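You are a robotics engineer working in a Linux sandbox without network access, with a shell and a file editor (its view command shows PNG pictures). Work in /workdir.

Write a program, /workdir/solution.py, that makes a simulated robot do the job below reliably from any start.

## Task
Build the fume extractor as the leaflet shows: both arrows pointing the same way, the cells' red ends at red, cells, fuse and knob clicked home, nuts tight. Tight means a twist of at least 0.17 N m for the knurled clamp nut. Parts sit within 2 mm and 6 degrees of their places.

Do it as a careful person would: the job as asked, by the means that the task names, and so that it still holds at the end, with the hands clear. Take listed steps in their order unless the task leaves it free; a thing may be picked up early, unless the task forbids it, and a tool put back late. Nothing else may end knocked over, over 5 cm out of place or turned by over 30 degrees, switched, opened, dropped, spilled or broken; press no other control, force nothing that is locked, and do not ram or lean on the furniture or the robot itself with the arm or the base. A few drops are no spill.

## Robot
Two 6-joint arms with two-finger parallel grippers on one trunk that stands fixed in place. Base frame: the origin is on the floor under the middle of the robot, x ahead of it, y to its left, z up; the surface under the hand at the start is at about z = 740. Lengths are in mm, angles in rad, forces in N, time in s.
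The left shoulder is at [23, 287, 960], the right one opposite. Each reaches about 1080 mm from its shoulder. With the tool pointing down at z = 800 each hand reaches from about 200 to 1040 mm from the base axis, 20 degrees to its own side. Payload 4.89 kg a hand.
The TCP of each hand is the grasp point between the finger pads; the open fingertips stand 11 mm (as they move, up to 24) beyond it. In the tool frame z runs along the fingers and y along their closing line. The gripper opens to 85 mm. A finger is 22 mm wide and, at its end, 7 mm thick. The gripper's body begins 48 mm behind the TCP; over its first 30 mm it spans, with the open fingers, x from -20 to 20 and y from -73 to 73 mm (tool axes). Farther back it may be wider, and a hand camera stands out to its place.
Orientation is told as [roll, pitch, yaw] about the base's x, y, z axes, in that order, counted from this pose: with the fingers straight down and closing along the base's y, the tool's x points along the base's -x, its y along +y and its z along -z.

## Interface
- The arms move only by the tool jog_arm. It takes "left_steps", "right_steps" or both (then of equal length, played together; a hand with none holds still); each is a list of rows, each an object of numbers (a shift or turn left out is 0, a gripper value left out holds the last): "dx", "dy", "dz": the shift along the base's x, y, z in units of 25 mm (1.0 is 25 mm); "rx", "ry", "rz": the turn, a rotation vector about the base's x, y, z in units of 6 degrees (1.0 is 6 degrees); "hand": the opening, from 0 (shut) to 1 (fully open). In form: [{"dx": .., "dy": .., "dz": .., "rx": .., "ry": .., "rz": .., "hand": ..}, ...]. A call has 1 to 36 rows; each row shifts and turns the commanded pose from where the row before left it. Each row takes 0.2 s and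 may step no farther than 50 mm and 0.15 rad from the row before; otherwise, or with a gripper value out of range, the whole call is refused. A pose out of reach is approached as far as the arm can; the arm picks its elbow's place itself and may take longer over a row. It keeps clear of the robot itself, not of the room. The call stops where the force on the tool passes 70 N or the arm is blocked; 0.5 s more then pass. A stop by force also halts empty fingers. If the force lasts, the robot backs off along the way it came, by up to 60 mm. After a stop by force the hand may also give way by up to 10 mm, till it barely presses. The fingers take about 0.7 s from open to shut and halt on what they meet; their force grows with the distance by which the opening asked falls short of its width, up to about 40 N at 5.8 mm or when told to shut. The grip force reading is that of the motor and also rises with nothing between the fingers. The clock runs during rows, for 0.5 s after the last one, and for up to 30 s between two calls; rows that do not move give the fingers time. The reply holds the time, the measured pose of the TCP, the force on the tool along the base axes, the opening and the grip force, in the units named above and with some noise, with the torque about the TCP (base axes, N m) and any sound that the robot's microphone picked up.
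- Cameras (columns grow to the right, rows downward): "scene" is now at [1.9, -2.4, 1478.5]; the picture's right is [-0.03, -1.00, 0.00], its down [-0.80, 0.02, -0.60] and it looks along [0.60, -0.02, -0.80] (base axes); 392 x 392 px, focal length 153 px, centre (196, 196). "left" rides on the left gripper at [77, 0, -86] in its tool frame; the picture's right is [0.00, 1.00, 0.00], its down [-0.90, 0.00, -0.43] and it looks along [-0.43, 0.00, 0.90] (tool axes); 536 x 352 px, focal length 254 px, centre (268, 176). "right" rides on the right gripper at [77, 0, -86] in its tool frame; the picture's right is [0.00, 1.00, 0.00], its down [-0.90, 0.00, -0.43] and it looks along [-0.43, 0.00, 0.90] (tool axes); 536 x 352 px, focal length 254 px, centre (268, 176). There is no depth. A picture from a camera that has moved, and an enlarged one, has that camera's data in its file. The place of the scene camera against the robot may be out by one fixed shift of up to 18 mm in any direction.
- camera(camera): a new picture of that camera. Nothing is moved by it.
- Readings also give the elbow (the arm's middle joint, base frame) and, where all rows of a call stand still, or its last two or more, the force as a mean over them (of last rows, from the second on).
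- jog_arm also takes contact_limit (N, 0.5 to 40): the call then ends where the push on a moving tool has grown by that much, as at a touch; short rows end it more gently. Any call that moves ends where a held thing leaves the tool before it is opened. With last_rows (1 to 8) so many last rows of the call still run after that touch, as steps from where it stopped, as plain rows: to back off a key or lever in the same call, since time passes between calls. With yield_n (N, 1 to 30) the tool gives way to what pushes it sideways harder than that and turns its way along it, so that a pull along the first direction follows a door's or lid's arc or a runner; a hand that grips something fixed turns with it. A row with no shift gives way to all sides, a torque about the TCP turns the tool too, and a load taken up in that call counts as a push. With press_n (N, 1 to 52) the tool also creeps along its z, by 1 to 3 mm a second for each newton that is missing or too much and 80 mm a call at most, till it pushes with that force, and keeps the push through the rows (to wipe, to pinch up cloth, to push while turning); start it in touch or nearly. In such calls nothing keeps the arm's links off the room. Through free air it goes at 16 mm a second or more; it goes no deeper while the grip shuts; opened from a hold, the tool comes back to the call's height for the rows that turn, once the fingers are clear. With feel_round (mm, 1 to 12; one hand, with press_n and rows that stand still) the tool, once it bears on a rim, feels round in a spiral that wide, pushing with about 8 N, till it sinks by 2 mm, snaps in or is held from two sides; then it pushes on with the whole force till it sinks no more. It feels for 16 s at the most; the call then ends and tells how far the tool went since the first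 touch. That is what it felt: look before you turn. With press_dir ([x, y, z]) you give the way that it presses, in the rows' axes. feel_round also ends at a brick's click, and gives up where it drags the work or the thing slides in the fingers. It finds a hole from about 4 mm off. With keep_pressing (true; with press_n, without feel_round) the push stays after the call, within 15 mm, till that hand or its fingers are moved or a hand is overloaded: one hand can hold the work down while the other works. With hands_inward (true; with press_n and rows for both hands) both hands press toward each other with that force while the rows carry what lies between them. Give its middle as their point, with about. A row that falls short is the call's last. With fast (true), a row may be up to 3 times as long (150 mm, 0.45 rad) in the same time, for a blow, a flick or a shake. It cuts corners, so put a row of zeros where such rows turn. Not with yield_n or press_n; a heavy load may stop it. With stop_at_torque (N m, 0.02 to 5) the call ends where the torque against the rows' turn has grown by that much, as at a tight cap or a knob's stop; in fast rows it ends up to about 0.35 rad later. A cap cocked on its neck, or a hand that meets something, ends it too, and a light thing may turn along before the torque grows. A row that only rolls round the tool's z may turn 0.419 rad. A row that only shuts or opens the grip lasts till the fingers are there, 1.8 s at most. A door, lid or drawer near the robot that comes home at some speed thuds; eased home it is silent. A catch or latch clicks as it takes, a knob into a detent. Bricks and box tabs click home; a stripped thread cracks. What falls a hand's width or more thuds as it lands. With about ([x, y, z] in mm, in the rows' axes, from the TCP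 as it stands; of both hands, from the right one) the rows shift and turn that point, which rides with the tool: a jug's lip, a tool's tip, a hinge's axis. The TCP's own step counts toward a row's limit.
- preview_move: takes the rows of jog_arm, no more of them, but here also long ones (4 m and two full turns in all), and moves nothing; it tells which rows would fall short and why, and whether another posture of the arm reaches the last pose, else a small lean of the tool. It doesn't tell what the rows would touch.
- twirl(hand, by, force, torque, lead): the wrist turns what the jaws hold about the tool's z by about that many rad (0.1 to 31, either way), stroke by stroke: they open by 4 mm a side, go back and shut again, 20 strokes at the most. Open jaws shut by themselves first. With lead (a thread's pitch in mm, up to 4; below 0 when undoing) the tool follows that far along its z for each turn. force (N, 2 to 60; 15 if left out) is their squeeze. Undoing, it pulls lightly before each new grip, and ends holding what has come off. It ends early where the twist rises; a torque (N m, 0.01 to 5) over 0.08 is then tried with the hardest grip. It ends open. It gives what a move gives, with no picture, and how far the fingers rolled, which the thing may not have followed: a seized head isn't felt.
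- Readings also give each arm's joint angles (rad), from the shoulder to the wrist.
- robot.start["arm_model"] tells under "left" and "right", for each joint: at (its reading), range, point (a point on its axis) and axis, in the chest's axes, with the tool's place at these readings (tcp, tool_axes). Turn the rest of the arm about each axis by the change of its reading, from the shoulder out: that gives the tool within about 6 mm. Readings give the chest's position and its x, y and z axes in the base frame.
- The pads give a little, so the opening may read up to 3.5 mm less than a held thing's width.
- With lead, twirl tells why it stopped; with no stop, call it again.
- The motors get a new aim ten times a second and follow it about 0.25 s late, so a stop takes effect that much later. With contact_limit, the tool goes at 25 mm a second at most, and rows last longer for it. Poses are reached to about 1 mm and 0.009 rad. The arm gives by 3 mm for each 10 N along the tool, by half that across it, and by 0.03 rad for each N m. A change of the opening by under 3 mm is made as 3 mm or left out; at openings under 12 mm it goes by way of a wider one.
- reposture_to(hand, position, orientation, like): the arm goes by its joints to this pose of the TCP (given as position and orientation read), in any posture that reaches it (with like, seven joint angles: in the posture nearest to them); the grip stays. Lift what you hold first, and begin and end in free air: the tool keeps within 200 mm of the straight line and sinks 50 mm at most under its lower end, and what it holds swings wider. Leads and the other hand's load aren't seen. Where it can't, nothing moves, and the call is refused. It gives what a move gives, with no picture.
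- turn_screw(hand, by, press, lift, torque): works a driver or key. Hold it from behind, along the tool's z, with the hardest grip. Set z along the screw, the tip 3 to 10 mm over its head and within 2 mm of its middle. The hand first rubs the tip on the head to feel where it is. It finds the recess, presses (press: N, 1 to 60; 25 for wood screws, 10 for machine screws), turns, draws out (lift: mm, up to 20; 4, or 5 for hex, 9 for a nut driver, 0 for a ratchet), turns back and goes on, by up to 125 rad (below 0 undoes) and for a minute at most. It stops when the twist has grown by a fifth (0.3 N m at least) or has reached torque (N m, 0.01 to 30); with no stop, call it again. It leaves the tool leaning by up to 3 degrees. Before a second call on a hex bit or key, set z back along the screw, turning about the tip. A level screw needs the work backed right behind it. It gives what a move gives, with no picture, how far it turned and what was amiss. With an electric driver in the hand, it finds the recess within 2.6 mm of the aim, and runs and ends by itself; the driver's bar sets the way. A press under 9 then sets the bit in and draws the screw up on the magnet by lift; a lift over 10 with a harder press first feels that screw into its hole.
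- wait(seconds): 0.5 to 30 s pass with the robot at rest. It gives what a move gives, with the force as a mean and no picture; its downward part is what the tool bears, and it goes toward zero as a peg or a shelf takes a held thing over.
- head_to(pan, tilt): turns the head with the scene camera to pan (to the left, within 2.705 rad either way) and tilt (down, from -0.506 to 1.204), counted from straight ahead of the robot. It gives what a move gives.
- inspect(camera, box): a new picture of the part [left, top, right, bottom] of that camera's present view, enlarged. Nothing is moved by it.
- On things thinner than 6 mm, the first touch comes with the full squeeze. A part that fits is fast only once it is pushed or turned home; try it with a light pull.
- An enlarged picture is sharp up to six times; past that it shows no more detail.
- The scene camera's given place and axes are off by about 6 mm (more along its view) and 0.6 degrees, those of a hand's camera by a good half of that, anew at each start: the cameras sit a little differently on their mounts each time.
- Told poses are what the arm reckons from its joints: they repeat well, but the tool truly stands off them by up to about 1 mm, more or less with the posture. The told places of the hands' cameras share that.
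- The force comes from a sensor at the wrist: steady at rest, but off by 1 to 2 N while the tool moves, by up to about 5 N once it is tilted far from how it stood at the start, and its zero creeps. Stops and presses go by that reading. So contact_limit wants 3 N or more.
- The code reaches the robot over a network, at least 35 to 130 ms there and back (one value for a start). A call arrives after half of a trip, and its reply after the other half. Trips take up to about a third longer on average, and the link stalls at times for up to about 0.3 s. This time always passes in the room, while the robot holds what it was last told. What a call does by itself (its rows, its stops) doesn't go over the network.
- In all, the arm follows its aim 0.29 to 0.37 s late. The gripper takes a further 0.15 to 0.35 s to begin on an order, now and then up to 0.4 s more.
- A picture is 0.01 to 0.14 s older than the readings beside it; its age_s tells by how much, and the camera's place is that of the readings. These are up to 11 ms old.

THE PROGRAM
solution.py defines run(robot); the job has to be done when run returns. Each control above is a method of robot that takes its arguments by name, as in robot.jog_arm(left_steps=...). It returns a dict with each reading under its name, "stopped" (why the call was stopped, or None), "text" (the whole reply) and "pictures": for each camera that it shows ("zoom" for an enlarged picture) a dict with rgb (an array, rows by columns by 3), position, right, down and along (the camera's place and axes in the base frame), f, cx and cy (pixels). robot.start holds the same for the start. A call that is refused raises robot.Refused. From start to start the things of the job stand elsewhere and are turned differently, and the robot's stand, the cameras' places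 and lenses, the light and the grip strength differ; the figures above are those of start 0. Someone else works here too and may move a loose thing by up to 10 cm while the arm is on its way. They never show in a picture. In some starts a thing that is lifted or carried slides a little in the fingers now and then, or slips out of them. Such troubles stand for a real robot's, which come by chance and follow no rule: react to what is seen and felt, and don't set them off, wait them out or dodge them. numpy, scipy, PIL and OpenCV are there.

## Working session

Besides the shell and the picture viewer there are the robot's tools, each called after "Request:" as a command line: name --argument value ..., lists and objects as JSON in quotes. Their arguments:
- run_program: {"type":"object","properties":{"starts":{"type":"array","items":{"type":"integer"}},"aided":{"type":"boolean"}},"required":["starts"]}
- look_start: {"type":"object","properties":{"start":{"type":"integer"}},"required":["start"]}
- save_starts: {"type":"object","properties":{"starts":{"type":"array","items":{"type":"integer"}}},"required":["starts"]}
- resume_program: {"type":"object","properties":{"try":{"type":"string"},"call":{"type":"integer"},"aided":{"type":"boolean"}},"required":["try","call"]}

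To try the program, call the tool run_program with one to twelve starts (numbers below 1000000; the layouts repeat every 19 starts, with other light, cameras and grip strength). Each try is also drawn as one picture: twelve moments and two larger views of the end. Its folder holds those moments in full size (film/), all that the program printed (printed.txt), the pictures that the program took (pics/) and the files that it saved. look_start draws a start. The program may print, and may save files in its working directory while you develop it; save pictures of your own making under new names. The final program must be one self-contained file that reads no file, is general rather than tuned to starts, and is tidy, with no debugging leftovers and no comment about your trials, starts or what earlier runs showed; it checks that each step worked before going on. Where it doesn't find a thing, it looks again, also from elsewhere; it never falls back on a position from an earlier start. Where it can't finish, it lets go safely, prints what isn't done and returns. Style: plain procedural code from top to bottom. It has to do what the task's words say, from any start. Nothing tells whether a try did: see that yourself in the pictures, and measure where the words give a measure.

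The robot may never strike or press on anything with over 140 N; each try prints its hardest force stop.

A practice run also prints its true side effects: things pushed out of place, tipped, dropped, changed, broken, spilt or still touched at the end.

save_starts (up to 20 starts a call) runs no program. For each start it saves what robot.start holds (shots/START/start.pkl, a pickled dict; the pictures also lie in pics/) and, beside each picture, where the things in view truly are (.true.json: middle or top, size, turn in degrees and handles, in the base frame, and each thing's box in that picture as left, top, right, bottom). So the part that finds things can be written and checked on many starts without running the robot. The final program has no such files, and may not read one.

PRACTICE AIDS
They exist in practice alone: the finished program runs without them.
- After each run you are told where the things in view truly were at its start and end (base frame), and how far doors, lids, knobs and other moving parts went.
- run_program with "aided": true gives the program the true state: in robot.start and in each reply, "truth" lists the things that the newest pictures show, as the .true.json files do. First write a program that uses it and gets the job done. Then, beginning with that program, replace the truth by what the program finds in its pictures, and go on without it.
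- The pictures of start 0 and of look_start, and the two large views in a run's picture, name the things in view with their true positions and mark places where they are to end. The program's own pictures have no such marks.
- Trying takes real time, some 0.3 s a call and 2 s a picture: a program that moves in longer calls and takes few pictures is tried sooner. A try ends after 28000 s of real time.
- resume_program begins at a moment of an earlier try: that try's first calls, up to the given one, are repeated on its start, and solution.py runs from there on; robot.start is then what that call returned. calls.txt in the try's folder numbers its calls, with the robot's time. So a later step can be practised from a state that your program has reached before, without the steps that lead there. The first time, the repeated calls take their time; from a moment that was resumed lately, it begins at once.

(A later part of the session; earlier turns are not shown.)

Request:
run_program --starts '[94,103,104,105,106,107,108,109,110,111]'

```text
start 94: the program ran to its end; ended at 1420 s after 763 calls; force stops 0; side effects: none; picture: runs/038_start94/film.png
truly, at the start (base frame, mm): wire guard middle [643.0, 255.0, 780.0], turned 0.0 degrees; dust filter middle [745.0, 255.0, 780.0], turned 0.0 degrees; pleated filter middle [835.0, 255.0, 780.0], turned 0.0 degrees; carbon filter middle [599.0, 255.0, 780.0], turned 0.0 degrees; fan insert middle [843.0, 88.0, 780.0], turned 172.0 degrees; wire guard middle [789.0, 255.0, 780.0], turned 0.0 degrees; duct cover middle [792.0, -92.0, 771.0], turned 66.0 degrees; lithium cell middle [685.0, -65.0, 763.0], turned -90.0 degrees; knurled clamp nut middle [521.0, -53.0, 748.0], turned -100.0 degrees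; lithium cell middle [645.0, -65.0, 763.0], turned -90.0 degrees; knurled clamp nut middle [562.0, -124.0, 749.0], turned 174.0 degrees; flat fuse middle [599.0, 55.0, 761.0], turned -90.0 degrees; speed control knob middle [532.0, -1.0, 748.0], turned 47.0 degrees; yellow towel middle [711.0, 481.0, 762.0], its own corners [[763.0, 592.0, 747.0], [667.0, 580.0, 741.0], [650.0, 523.0, 749.0], [789.0, 389.0, 741.0]], 20% lying open; extractor housing middle [723.0, 95.0, 787.0], turned -90.0 degrees; extractor kit board middle [721.0, 95.0, 752.0], turned -90.0 degrees
truly, at the end (base frame, mm): wire guard middle [756.0, 159.0, 785.0], turned 90.0 degrees; dust filter middle [756.0, 140.0, 785.0], turned 90.0 degrees; pleated filter middle [755.0, 117.0, 785.0], turned 90.0 degrees; carbon filter middle [755.0, 91.0, 785.0], turned -90.0 degrees; fan insert middle [756.0, 60.0, 785.0], turned -90.0 degrees; wire guard middle [756.0, 31.0, 785.0], turned 90.0 degrees; duct cover middle [756.0, 95.0, 829.0], turned 90.0 degrees; lithium cell middle [696.0, 131.0, 768.0], turned -91.0 degrees; knurled clamp nut middle [716.0, 37.0, 828.0], turned -14.0 degrees; lithium cell middle [663.0, 132.0, 768.0], turned -91.0 degrees; knurled clamp nut middle [795.0, 153.0, 828.0], turned 59.0 degrees; flat fuse middle [674.0, 67.0, 786.0], turned -90.0 degrees; speed control knob middle [673.0, 37.0, 784.0], turned 82.0 degrees; teal t-shirt middle [668.0, -479.0, 786.0], its own corners (two of the hem, then the upper outer ends) [[569.0, -436.0, 742.0], [601.0, -455.0, 741.0], [571.0, -519.0, 770.0], [571.0, -504.0, 744.0]], the middle of its top edge [726.0, -500.0, 818.0], 12% lying open; yellow towel middle [711.0, 481.0, 762.0], its own corners [[763.0, 592.0, 747.0],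 [667.0, 580.0, 741.0], [650.0, 523.0, 749.0], [789.0, 389.0, 741.0]], 20% lying open
The fume extractor is built.
t 1420 real 1918 notes survey(fan) put_in(pleated filter) put_down(pleated filter) fasten(cell) put_in(fuse) put_down(fuse) put_down(fuse) rearrange(fuse) fasten(fuse) take(knob) study(knob) survey(knob)

start 103: the program ran to its end; ended at 1201 s after 647 calls; force stops 0; side effects: none; picture: runs/038_start103/film.png
truly, at the start (base frame, mm): wire guard middle [593.0, 105.0, 780.0], turned 0.0 degrees; dust filter middle [695.0, 105.0, 780.0], turned 0.0 degrees; pleated filter middle [785.0, 105.0, 780.0], turned 0.0 degrees; carbon filter middle [549.0, 105.0, 780.0], turned 0.0 degrees; fan insert middle [643.0, 105.0, 780.0], turned 0.0 degrees; wire guard middle [739.0, 105.0, 780.0], turned 0.0 degrees; duct cover middle [739.0, -215.0, 771.0], turned 0.0 degrees; lithium cell middle [636.0, -215.0, 763.0], turned -90.0 degrees; knurled clamp nut middle [457.0, -220.0, 748.0], turned 129.0 degrees; lithium cell middle [596.0, -215.0, 763.0], turned -90.0 degrees; flat fuse middle [530.0, -92.0, 752.0], turned 92.0 degrees; speed control knob middle [500.0, -113.0, 748.0], turned -35.0 degrees; extractor housing middle [673.0, -55.0, 787.0], turned -90.0 degrees; extractor kit board middle [671.0, -55.0, 752.0], turned -90.0 degrees; yellow towel middle [661.0, 331.0, 762.0], its own corners [[713.0, 443.0, 747.0], [617.0, 430.0, 741.0], [600.0, 373.0, 749.0], [739.0, 239.0, 741.0]], 20% lying open; extractor leaflet middle [936.0, -55.0, 873.0], turned -90.0 degrees
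truly, at the end (base frame, mm): wire guard middle [705.0, 9.0, 785.0], turned 90.0 degrees; dust filter middle [705.0, -9.0, 785.0], turned 90.0 degrees; pleated filter middle [705.0, -33.0, 785.0], turned 90.0 degrees; carbon filter middle [705.0, -59.0, 785.0], turned 90.0 degrees; fan insert middle [705.0, -90.0, 785.0], turned -91.0 degrees; wire guard middle [704.0, -118.0, 785.0], turned 90.0 degrees; duct cover middle [705.0, -55.0, 829.0], turned 89.0 degrees; lithium cell middle [645.0, -18.0, 768.0], turned -91.0 degrees; knurled clamp nut middle [665.0, -113.0, 828.0], turned -135.0 degrees; lithium cell middle [612.0, -18.0, 768.0], turned -90.0 degrees; knurled clamp nut middle [745.0, 3.0, 828.0], turned 150.0 degrees; flat fuse middle [623.0, -82.0, 786.0], turned 89.0 degrees; speed control knob middle [623.0, -112.0, 784.0], turned 18.0 degrees; yellow towel middle [661.0, 331.0, 762.0], its own corners [[713.0, 443.0, 747.0], [617.0, 430.0, 741.0], [600.0, 373.0, 749.0], [739.0, 239.0, 741.0]], 20% lying open; teal t-shirt middle [618.0, -629.0, 786.0], its own corners (two of the hem, then the upper outer ends) [[519.0, -586.0, 742.0], [551.0, -604.0, 741.0], [521.0, -668.0, 770.0], [521.0, -654.0, 744.0]], the middle of its top edge [676.0, -650.0, 818.0], 12% lying open
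The fume extractor is built.
t 1201 real 1720 notes survey(fan) fasten(cell) fasten(fuse) fasten(knob)

start 104: the program ran to its end; ended at 1225 s after 689 calls; force stops 0; side effects: none; picture: runs/038_start104/film.png
truly, at the start (base frame, mm): wire guard middle [593.0, 155.0, 780.0], turned 0.0 degrees; dust filter middle [695.0, 155.0, 780.0], turned 0.0 degrees; pleated filter middle [785.0, 155.0, 780.0], turned 0.0 degrees; carbon filter middle [549.0, 155.0, 780.0], turned 0.0 degrees; fan insert middle [643.0, 155.0, 780.0], turned 0.0 degrees; wire guard middle [739.0, 155.0, 780.0], turned 0.0 degrees; duct cover middle [739.0, -165.0, 771.0], turned 0.0 degrees; lithium cell middle [635.0, -165.0, 763.0], turned -90.0 degrees; knurled clamp nut middle [474.0, -151.0, 748.0], turned 78.0 degrees; lithium cell middle [595.0, -165.0, 763.0], turned -90.0 degrees; knurled clamp nut middle [547.0, -234.0, 749.0], turned -139.0 degrees; flat fuse middle [571.0, -23.0, 752.0], turned -179.0 degrees; speed control knob middle [495.0, -93.0, 748.0], turned -158.0 degrees; extractor housing middle [673.0, -5.0, 787.0], turned -90.0 degrees; yellow towel middle [661.0, 381.0, 762.0], its own corners [[713.0, 492.0, 747.0], [617.0, 480.0, 741.0], [600.0, 423.0, 749.0], [739.0, 289.0, 741.0]], 20% lying open; extractor kit board middle [671.0, -5.0, 752.0], turned -90.0 degrees
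truly, at the end (base frame, mm): wire guard middle [705.0, 59.0, 785.0], turned 90.0 degrees; dust filter middle [705.0, 40.0, 785.0], turned 90.0 degrees; pleated filter middle [705.0, 17.0, 785.0], turned 90.0 degrees; carbon filter middle [705.0, -9.0, 785.0], turned 90.0 degrees; fan insert middle [704.0, -40.0, 785.0], turned -90.0 degrees; wire guard middle [705.0, -68.0, 785.0], turned 90.0 degrees; duct cover middle [704.0, -5.0, 829.0], turned 90.0 degrees; lithium cell middle [645.0, 31.0, 768.0], turned -91.0 degrees; knurled clamp nut middle [745.0, 53.0, 828.0], turned -149.0 degrees; lithium cell middle [612.0, 31.0, 768.0], turned -91.0 degrees; knurled clamp nut middle [665.0, -63.0, 828.0], turned 17.0 degrees; flat fuse middle [623.0, -33.0, 786.0], turned 90.0 degrees; speed control knob middle [623.0, -63.0, 784.0], turned 160.0 degrees; teal t-shirt middle [618.0, -579.0, 786.0], its own corners (two of the hem, then the upper outer ends) [[519.0, -536.0, 742.0], [551.0, -555.0, 741.0], [521.0, -619.0, 770.0], [521.0, -604.0, 744.0]], the middle of its top edge [676.0, -600.0, 818.0], 12% lying open; yellow towel middle [661.0, 381.0, 762.0], its own corners [[713.0, 492.0, 747.0], [617.0, 480.0, 741.0], [600.0, 423.0, 749.0], [739.0, 289.0, 741.0]], 20% lying open
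The fume extractor is built.
t 1225 real 1863 notes survey(fan) fasten(cell) put_down(fuse) rearrange(fuse) fasten(fuse) fasten(knob)

start 105: the program ran to its end; ended at 1286 s after 695 calls; force stops 0; side effects: none; picture: runs/038_start105/film.png
truly, at the start (base frame, mm): wire guard middle [593.0, 255.0, 780.0], turned 0.0 degrees; dust filter middle [695.0, 255.0, 780.0], turned 0.0 degrees; pleated filter middle [785.0, 255.0, 780.0], turned 0.0 degrees; carbon filter middle [549.0, 255.0, 780.0], turned 0.0 degrees; fan insert middle [735.0, 360.0, 753.0], turned 90.0 degrees; wire guard middle [739.0, 255.0, 780.0], turned 0.0 degrees; duct cover middle [739.0, -65.0, 771.0], turned 0.0 degrees; lithium cell middle [635.0, -65.0, 763.0], turned -90.0 degrees; knurled clamp nut middle [493.0, -43.0, 748.0], turned -164.0 degrees; lithium cell middle [595.0, -65.0, 763.0], turned -90.0 degrees; knurled clamp nut middle [472.0, -115.0, 748.0], turned 130.0 degrees; flat fuse middle [466.0, 103.0, 742.0], turned 22.0 degrees; speed control knob middle [536.0, -7.0, 758.0], turned -123.0 degrees; yellow towel middle [661.0, 481.0, 762.0], its own corners [[713.0, 592.0, 746.0], [617.0, 580.0, 741.0], [600.0, 523.0, 749.0], [739.0, 390.0, 741.0]], 20% lying open; extractor housing middle [673.0, 95.0, 787.0], turned -90.0 degrees; extractor kit board middle [671.0, 95.0, 752.0], turned -90.0 degrees
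truly, at the end (base frame, mm): wire guard middle [706.0, 159.0, 785.0], turned 90.0 degrees; dust filter middle [706.0, 141.0, 785.0], turned 90.0 degrees; fan insert middle [706.0, 60.0, 785.0], turned -90.0 degrees; wire guard middle [706.0, 32.0, 785.0], turned 90.0 degrees; duct cover middle [706.0, 96.0, 829.0], turned 90.0 degrees; lithium cell middle [646.0, 132.0, 768.0], turned -90.0 degrees; knurled clamp nut middle [666.0, 38.0, 828.0], turned -63.0 degrees; lithium cell middle [613.0, 132.0, 768.0], turned -90.0 degrees; knurled clamp nut middle [745.0, 154.0, 828.0], turned -104.0 degrees; flat fuse middle [624.0, 68.0, 786.0], turned 90.0 degrees; speed control knob middle [624.0, 38.0, 784.0], turned -90.0 degrees; teal t-shirt middle [618.0, -479.0, 786.0], its own corners (two of the hem, then the upper outer ends) [[519.0, -436.0, 742.0], [551.0, -455.0, 741.0], [521.0, -519.0, 770.0], [521.0, -504.0, 744.0]], the middle of its top edge [676.0, -500.0, 818.0], 12% lying open; yellow towel middle [661.0, 481.0, 762.0], its own corners [[713.0, 592.0, 746.0], [617.0, 580.0, 741.0], [600.0, 523.0, 749.0], [739.0, 390.0, 741.0]], 20% lying open
The fume extractor is built.
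t 1286 real 1758 notes survey(fan) put_down(fan) rearrange(fan) fasten(cell) fasten(fuse) fasten(knob) take(nut) study(nut) survey(nut)

start 106: the program ran to its end; ended at 1357 s after 702 calls; force stops 0; side effects: none; picture: runs/038_start106/film.png
truly, at the start (base frame, mm): wire guard middle [693.0, 105.0, 780.0], turned 0.0 degrees; dust filter middle [795.0, 105.0, 780.0], turned 0.0 degrees; pleated filter middle [885.0, 105.0, 780.0], turned 0.0 degrees; carbon filter middle [649.0, 105.0, 780.0], turned 0.0 degrees; fan insert middle [868.0, 218.0, 752.0], turned 178.0 degrees; wire guard middle [839.0, 105.0, 780.0], turned 0.0 degrees; duct cover middle [839.0, -215.0, 771.0], turned 0.0 degrees; lithium cell middle [736.0, -215.0, 763.0], turned -90.0 degrees; knurled clamp nut middle [589.0, -192.0, 748.0], turned -153.0 degrees; lithium cell middle [696.0, -215.0, 763.0], turned -90.0 degrees; knurled clamp nut middle [575.0, -272.0, 748.0], turned -13.0 degrees; flat fuse middle [544.0, -78.0, 742.0], turned 52.0 degrees; speed control knob middle [554.0, -138.0, 748.0], turned 76.0 degrees; yellow towel middle [761.0, 331.0, 762.0], its own corners [[813.0, 443.0, 746.0], [717.0, 430.0, 741.0], [700.0, 373.0, 749.0], [839.0, 239.0, 741.0]], 20% lying open; extractor housing middle [773.0, -55.0, 787.0], turned -90.0 degrees; teal t-shirt middle [718.0, -629.0, 786.0], its own corners (two of the hem, then the upper outer ends) [[619.0, -586.0, 742.0], [651.0, -604.0, 741.0], [621.0, -668.0, 770.0], [621.0, -654.0, 744.0]], the middle of its top edge [776.0, -650.0, 818.0], 12% lying open
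truly, at the end (base frame, mm): wire guard middle [805.0, 8.0, 785.0], turned 90.0 degrees; dust filter middle [805.0, -10.0, 785.0], turned 90.0 degrees; pleated filter middle [805.0, -34.0, 785.0], turned 90.0 degrees; carbon filter middle [805.0, -59.0, 785.0], turned -90.0 degrees; fan insert middle [805.0, -90.0, 785.0], turned -90.0 degrees; wire guard middle [804.0, -119.0, 785.0], turned 90.0 degrees; duct cover middle [805.0, -55.0, 829.0], turned 90.0 degrees; lithium cell middle [745.0, -19.0, 768.0], turned -90.0 degrees; knurled clamp nut middle [844.0, 3.0, 828.0], turned -166.0 degrees; lithium cell middle [712.0, -19.0, 768.0], turned -90.0 degrees; knurled clamp nut middle [765.0, -113.0, 828.0], turned 79.0 degrees; flat fuse middle [723.0, -83.0, 786.0], turned 90.0 degrees; speed control knob middle [723.0, -113.0, 784.0], turned 6.0 degrees; yellow towel middle [761.0, 331.0, 762.0], its own corners [[813.0, 443.0, 746.0], [717.0, 430.0, 741.0], [700.0, 373.0, 749.0], [839.0, 239.0, 741.0]], 20% lying open; teal t-shirt middle [718.0, -629.0, 786.0], its own corners (two of the hem, then the upper outer ends) [[619.0, -586.0, 742.0], [651.0, -604.0, 741.0], [621.0, -668.0, 770.0], [621.0, -654.0, 744.0]], the middle of its top edge [776.0, -650.0, 818.0], 12% lying open
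The fume extractor is built.
t 1357 real 1911 notes survey(fan) put_down(fan) rearrange(fan) fasten(cell) fasten(fuse) put_down(nut) rearrange(nut) put_down(nut) rearrange(nut)

start 107: the program ran to its end; ended at 1234 s after 626 calls; force stops 0; side effects: none; picture: runs/038_start107/film.png
truly, at the start (base frame, mm): wire guard middle [693.0, 155.0, 780.0], turned 0.0 degrees; dust filter middle [795.0, 155.0, 780.0], turned 0.0 degrees; pleated filter middle [885.0, 155.0, 780.0], turned 0.0 degrees; carbon filter middle [649.0, 155.0, 780.0], turned 0.0 degrees; fan insert middle [743.0, 155.0, 780.0], turned 0.0 degrees; wire guard middle [839.0, 155.0, 780.0], turned 0.0 degrees; duct cover middle [839.0, -165.0, 771.0], turned 0.0 degrees; lithium cell middle [735.0, -165.0, 763.0], turned -90.0 degrees; knurled clamp nut middle [573.0, -149.0, 748.0], turned 45.0 degrees; lithium cell middle [695.0, -165.0, 763.0], turned -90.0 degrees; knurled clamp nut middle [580.0, -215.0, 748.0], turned -66.0 degrees; flat fuse middle [669.0, -62.0, 752.0], turned 86.0 degrees; speed control knob middle [642.0, -109.0, 758.0], turned -80.0 degrees; teal t-shirt middle [718.0, -579.0, 786.0], its own corners (two of the hem, then the upper outer ends) [[619.0, -536.0, 742.0], [651.0, -554.0, 741.0], [621.0, -618.0, 770.0], [621.0, -604.0, 744.0]], the middle of its top edge [776.0, -600.0, 818.0], 12% lying open; yellow towel middle [761.0, 381.0, 762.0], its own corners [[813.0, 493.0, 747.0], [717.0, 480.0, 741.0], [700.0, 423.0, 749.0], [839.0, 289.0, 741.0]], 20% lying open; extractor housing middle [773.0, -5.0, 787.0], turned -90.0 degrees
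truly, at the end (base frame, mm): wire guard middle [805.0, 58.0, 785.0], turned 90.0 degrees; dust filter middle [805.0, 40.0, 785.0], turned 90.0 degrees; pleated filter middle [805.0, 17.0, 785.0], turned 90.0 degrees; carbon filter middle [805.0, -9.0, 785.0], turned 90.0 degrees; fan insert middle [805.0, -41.0, 785.0], turned -90.0 degrees; wire guard middle [805.0, -69.0, 785.0], turned 90.0 degrees; duct cover middle [805.0, -5.0, 829.0], turned 90.0 degrees; lithium cell middle [745.0, 31.0, 768.0], turned -90.0 degrees; knurled clamp nut middle [765.0, -63.0, 828.0], turned 140.0 degrees; lithium cell middle [712.0, 31.0, 768.0], turned -90.0 degrees; knurled clamp nut middle [844.0, 53.0, 828.0], turned 63.0 degrees; flat fuse middle [723.0, -33.0, 786.0], turned 90.0 degrees; speed control knob middle [723.0, -63.0, 784.0], turned -30.0 degrees; yellow towel middle [761.0, 381.0, 762.0], its own corners [[813.0, 493.0, 747.0], [717.0, 480.0, 741.0], [700.0, 423.0, 749.0], [839.0, 289.0, 741.0]], 20% lying open; teal t-shirt middle [718.0, -579.0, 786.0], its own corners (two of the hem, then the upper outer ends) [[619.0, -536.0, 742.0], [651.0, -554.0, 741.0], [621.0, -618.0, 770.0], [621.0, -604.0, 744.0]], the middle of its top edge [776.0, -600.0, 818.0], 12% lying open
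The fume extractor is built.
t 1234 real 1726 notes survey(fan) fasten(cell) put_down(fuse) rearrange(fuse) fasten(fuse)

start 108: the program ran to its end; ended at 1196 s after 676 calls; force stops 0; side effects: none; picture: runs/038_start108/film.png
truly, at the start (base frame, mm): wire guard middle [543.0, 205.0, 780.0], turned 0.0 degrees; dust filter middle [645.0, 205.0, 780.0], turned 0.0 degrees; pleated filter middle [735.0, 205.0, 780.0], turned 0.0 degrees; carbon filter middle [499.0, 205.0, 780.0], turned 0.0 degrees; fan insert middle [600.0, 170.0, 780.0], turned 89.0 degrees; wire guard middle [689.0, 205.0, 780.0], turned 0.0 degrees; duct cover middle [689.0, -115.0, 771.0], turned 0.0 degrees; lithium cell middle [585.0, -115.0, 763.0], turned -90.0 degrees; knurled clamp nut middle [410.0, -104.0, 748.0], turned -5.0 degrees; lithium cell middle [503.0, -99.0, 759.0], turned -80.0 degrees; knurled clamp nut middle [461.0, -189.0, 748.0], turned -107.0 degrees; flat fuse middle [414.0, 82.0, 742.0], turned -81.0 degrees; speed control knob middle [444.0, -57.0, 748.0], turned 78.0 degrees; extractor housing middle [623.0, 45.0, 787.0], turned -90.0 degrees; extractor kit board middle [621.0, 45.0, 752.0], turned -90.0 degrees; yellow towel middle [611.0, 431.0, 762.0], its own corners [[663.0, 542.0, 747.0], [567.0, 530.0, 741.0], [550.0, 473.0, 749.0], [689.0, 339.0, 741.0]], 20% lying open
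truly, at the end (base frame, mm): wire guard middle [656.0, 109.0, 785.0], turned 90.0 degrees; dust filter middle [656.0, 91.0, 785.0], turned 90.0 degrees; pleated filter middle [656.0, 67.0, 785.0], turned 90.0 degrees; carbon filter middle [656.0, 41.0, 785.0], turned 90.0 degrees; fan insert middle [655.0, 10.0, 785.0], turned -90.0 degrees; wire guard middle [656.0, -19.0, 785.0], turned 90.0 degrees; duct cover middle [656.0, 46.0, 829.0], turned 90.0 degrees; lithium cell middle [595.0, 81.0, 768.0], turned -91.0 degrees; knurled clamp nut middle [616.0, -13.0, 828.0], turned 122.0 degrees; lithium cell middle [562.0, 82.0, 768.0], turned -90.0 degrees; knurled clamp nut middle [695.0, 103.0, 828.0], turned -57.0 degrees; flat fuse middle [573.0, 18.0, 786.0], turned 90.0 degrees; speed control knob middle [573.0, -12.0, 784.0], turned -9.0 degrees; teal t-shirt middle [568.0, -529.0, 786.0], its own corners (two of the hem, then the upper outer ends) [[469.0, -486.0, 742.0], [501.0, -505.0, 741.0], [471.0, -569.0, 770.0], [471.0, -554.0, 744.0]], the middle of its top edge [626.0, -550.0, 818.0], 12% lying open; yellow towel middle [611.0, 431.0, 762.0], its own corners [[663.0, 542.0, 747.0], [567.0, 530.0, 741.0], [550.0, 473.0, 749.0], [689.0, 339.0, 741.0]], 20% lying open
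The fume extractor is built.
t 1196 real 1652 notes survey(fan) fasten(cell) fasten(fuse) fasten(knob)

start 109: the program ran to its end; ended at 1259 s after 734 calls; force stops 0; side effects: none; picture: runs/038_start109/film.png
truly, at the start (base frame, mm): wire guard middle [593.0, 205.0, 780.0], turned 0.0 degrees; dust filter middle [695.0, 205.0, 780.0], turned 0.0 degrees; pleated filter middle [785.0, 205.0, 780.0], turned 0.0 degrees; carbon filter middle [549.0, 205.0, 780.0], turned 0.0 degrees; fan insert middle [642.0, 248.0, 780.0], turned 68.0 degrees; wire guard middle [739.0, 205.0, 780.0], turned 0.0 degrees; duct cover middle [756.0, -143.0, 769.0], turned 92.0 degrees; lithium cell middle [680.0, -93.0, 759.0], turned -84.0 degrees; knurled clamp nut middle [475.0, -85.0, 748.0], turned 36.0 degrees; lithium cell middle [595.0, -115.0, 763.0], turned -90.0 degrees; knurled clamp nut middle [508.0, -188.0, 748.0], turned 19.0 degrees; flat fuse middle [564.0, -16.0, 752.0], turned 42.0 degrees; speed control knob middle [549.0, -47.0, 758.0], turned -90.0 degrees; extractor housing middle [673.0, 45.0, 787.0], turned -90.0 degrees; extractor kit board middle [671.0, 45.0, 752.0], turned -90.0 degrees; teal t-shirt middle [618.0, -529.0, 786.0], its own corners (two of the hem, then the upper outer ends) [[519.0, -486.0, 742.0], [551.0, -504.0, 741.0], [521.0, -568.0, 770.0], [521.0, -554.0, 744.0]], the middle of its top edge [676.0, -550.0, 818.0], 12% lying open
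truly, at the end (base frame, mm): wire guard middle [705.0, 108.0, 785.0], turned 90.0 degrees; dust filter middle [705.0, 90.0, 785.0], turned 90.0 degrees; pleated filter middle [705.0, 66.0, 785.0], turned 90.0 degrees; carbon filter middle [705.0, 40.0, 785.0], turned 90.0 degrees; fan insert middle [705.0, 9.0, 785.0], turned -90.0 degrees; wire guard middle [705.0, -18.0, 785.0], turned 90.0 degrees; duct cover middle [705.0, 44.0, 829.0], turned 90.0 degrees; lithium cell middle [645.0, 81.0, 768.0], turned -91.0 degrees; knurled clamp nut middle [665.0, -13.0, 828.0], turned 122.0 degrees; lithium cell middle [612.0, 81.0, 768.0], turned -90.0 degrees; knurled clamp nut middle [745.0, 103.0, 828.0], turned 133.0 degrees; flat fuse middle [623.0, 17.0, 786.0], turned 90.0 degrees; speed control knob middle [623.0, -13.0, 784.0], turned -117.0 degrees; teal t-shirt middle [618.0, -529.0, 786.0], its own corners (two of the hem, then the upper outer ends) [[519.0, -486.0, 742.0], [551.0, -504.0, 741.0], [521.0, -568.0, 770.0], [521.0, -554.0, 744.0]], the middle of its top edge [676.0, -550.0, 818.0], 12% lying open; yellow towel middle [661.0, 431.0, 762.0], its own corners [[713.0, 543.0, 747.0], [617.0, 530.0, 741.0], [600.0, 473.0, 749.0], [739.0, 339.0, 741.0]], 20% lying open
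The fume extractor is built.
t 1259 real 1810 notes survey(fan) fasten(cell) put_down(knob) rearrange(fuse) put_down(fuse) rearrange(fuse) fasten(fuse) fasten(knob)

start 110: the program ran to its end; ended at 1218 s after 720 calls; force stops 0; side effects: none; picture: runs/038_start110/film.png
truly, at the start (base frame, mm): wire guard middle [543.0, 55.0, 780.0], turned 0.0 degrees; dust filter middle [645.0, 55.0, 780.0], turned 0.0 degrees; pleated filter middle [735.0, 55.0, 780.0], turned 0.0 degrees; carbon filter middle [499.0, 55.0, 780.0], turned 0.0 degrees; fan insert middle [593.0, 55.0, 780.0], turned 0.0 degrees; wire guard middle [689.0, 55.0, 780.0], turned 0.0 degrees; duct cover middle [689.0, -265.0, 771.0], turned 0.0 degrees; lithium cell middle [586.0, -265.0, 763.0], turned -90.0 degrees; knurled clamp nut middle [463.0, -275.0, 749.0], turned -125.0 degrees; lithium cell middle [546.0, -265.0, 763.0], turned -90.0 degrees; knurled clamp nut middle [486.0, -387.0, 748.0], turned -8.0 degrees; flat fuse middle [423.0, -165.0, 742.0], turned 156.0 degrees; speed control knob middle [449.0, -211.0, 748.0], turned 115.0 degrees; yellow towel middle [611.0, 281.0, 762.0], its own corners [[663.0, 392.0, 747.0], [567.0, 380.0, 741.0], [550.0, 323.0, 749.0], [689.0, 189.0, 741.0]], 20% lying open; teal t-shirt middle [568.0, -679.0, 786.0], its own corners (two of the hem, then the upper outer ends) [[469.0, -636.0, 742.0], [501.0, -654.0, 741.0], [471.0, -718.0, 770.0], [471.0, -704.0, 744.0]], the middle of its top edge [626.0, -700.0, 818.0], 12% lying open; extractor housing middle [623.0, -105.0, 787.0], turned -90.0 degrees
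truly, at the end (base frame, mm): wire guard middle [655.0, -41.0, 785.0], turned 90.0 degrees; dust filter middle [655.0, -60.0, 785.0], turned 90.0 degrees; pleated filter middle [655.0, -84.0, 785.0], turned 90.0 degrees; carbon filter middle [655.0, -109.0, 785.0], turned 90.0 degrees; fan insert middle [655.0, -141.0, 785.0], turned -90.0 degrees; wire guard middle [655.0, -169.0, 785.0], turned 90.0 degrees; duct cover middle [655.0, -105.0, 829.0], turned 90.0 degrees; lithium cell middle [595.0, -69.0, 768.0], turned -90.0 degrees; knurled clamp nut middle [616.0, -163.0, 828.0], turned 30.0 degrees; lithium cell middle [562.0, -69.0, 768.0], turned -90.0 degrees; knurled clamp nut middle [695.0, -47.0, 828.0], turned 145.0 degrees; flat fuse middle [573.0, -133.0, 786.0], turned 90.0 degrees; speed control knob middle [573.0, -163.0, 784.0], turned 159.0 degrees; yellow towel middle [611.0, 281.0, 762.0], its own corners [[663.0, 392.0, 747.0], [567.0, 380.0, 741.0], [550.0, 323.0, 749.0], [689.0, 189.0, 741.0]], 20% lying open; teal t-shirt middle [568.0, -679.0, 786.0], its own corners (two of the hem, then the upper outer ends) [[469.0, -636.0, 742.0], [501.0, -654.0, 741.0], [471.0, -718.0, 770.0], [471.0, -704.0, 744.0]], the middle of its top edge [626.0, -700.0, 818.0], 12% lying open
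The fume extractor is built.
t 1218 real 1651 notes survey(fan) fasten(cell) fasten(fuse) fasten(knob)

start 111: the program ran to its end; ended at 1252 s after 677 calls; force stops 0; side effects: none; picture: runs/038_start111/film.png
truly, at the start (base frame, mm): wire guard middle [693.0, 255.0, 780.0], turned 0.0 degrees; dust filter middle [795.0, 255.0, 780.0], turned 0.0 degrees; pleated filter middle [885.0, 255.0, 780.0], turned 0.0 degrees; carbon filter middle [649.0, 255.0, 780.0], turned 0.0 degrees; fan insert middle [743.0, 255.0, 780.0], turned 0.0 degrees; wire guard middle [839.0, 255.0, 780.0], turned 0.0 degrees; duct cover middle [839.0, -65.0, 771.0], turned 0.0 degrees; lithium cell middle [735.0, -65.0, 763.0], turned -90.0 degrees; knurled clamp nut middle [601.0, -67.0, 748.0], turned -35.0 degrees; lithium cell middle [695.0, -65.0, 763.0], turned -90.0 degrees; knurled clamp nut middle [608.0, -150.0, 748.0], turned -90.0 degrees; flat fuse middle [638.0, 83.0, 752.0], turned 4.0 degrees; speed control knob middle [583.0, 10.0, 748.0], turned 175.0 degrees; yellow towel middle [761.0, 481.0, 762.0], its own corners [[813.0, 592.0, 747.0], [717.0, 580.0, 741.0], [700.0, 523.0, 749.0], [839.0, 389.0, 741.0]], 20% lying open; extractor housing middle [773.0, 95.0, 787.0], turned -90.0 degrees; extractor kit board middle [771.0, 95.0, 752.0], turned -90.0 degrees
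truly, at the end (base frame, mm): wire guard middle [805.0, 159.0, 785.0], turned 90.0 degrees; dust filter middle [805.0, 140.0, 785.0], turned 90.0 degrees; pleated filter middle [805.0, 117.0, 785.0], turned 90.0 degrees; carbon filter middle [805.0, 91.0, 785.0], turned 90.0 degrees; fan insert middle [805.0, 60.0, 785.0], turned -90.0 degrees; wire guard middle [806.0, 32.0, 785.0], turned 90.0 degrees; duct cover middle [806.0, 95.0, 829.0], turned -90.0 degrees; lithium cell middle [745.0, 132.0, 768.0], turned -90.0 degrees; knurled clamp nut middle [766.0, 38.0, 828.0], turned 24.0 degrees; lithium cell middle [712.0, 132.0, 768.0], turned -90.0 degrees; knurled clamp nut middle [845.0, 154.0, 828.0], turned 67.0 degrees; flat fuse middle [723.0, 68.0, 786.0], turned 91.0 degrees; speed control knob middle [723.0, 38.0, 784.0], turned 147.0 degrees; teal t-shirt middle [718.0, -479.0, 786.0], its own corners (two of the hem, then the upper outer ends) [[619.0, -436.0, 742.0], [651.0, -455.0, 741.0], [621.0, -519.0, 770.0], [621.0, -504.0, 744.0]], the middle of its top edge [776.0, -500.0, 818.0], 12% lying open; yellow towel middle [761.0, 481.0, 762.0], its own corners [[813.0, 592.0, 747.0], [717.0, 580.0, 741.0], [700.0, 523.0, 749.0], [839.0, 389.0, 741.0]], 20% lying open
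The fume extractor is built.
t 1252 real 1808 notes survey(fan) fasten(cell) fasten(fuse) study(knob) survey(knob) put_down(cover) rearrange(cover)
```

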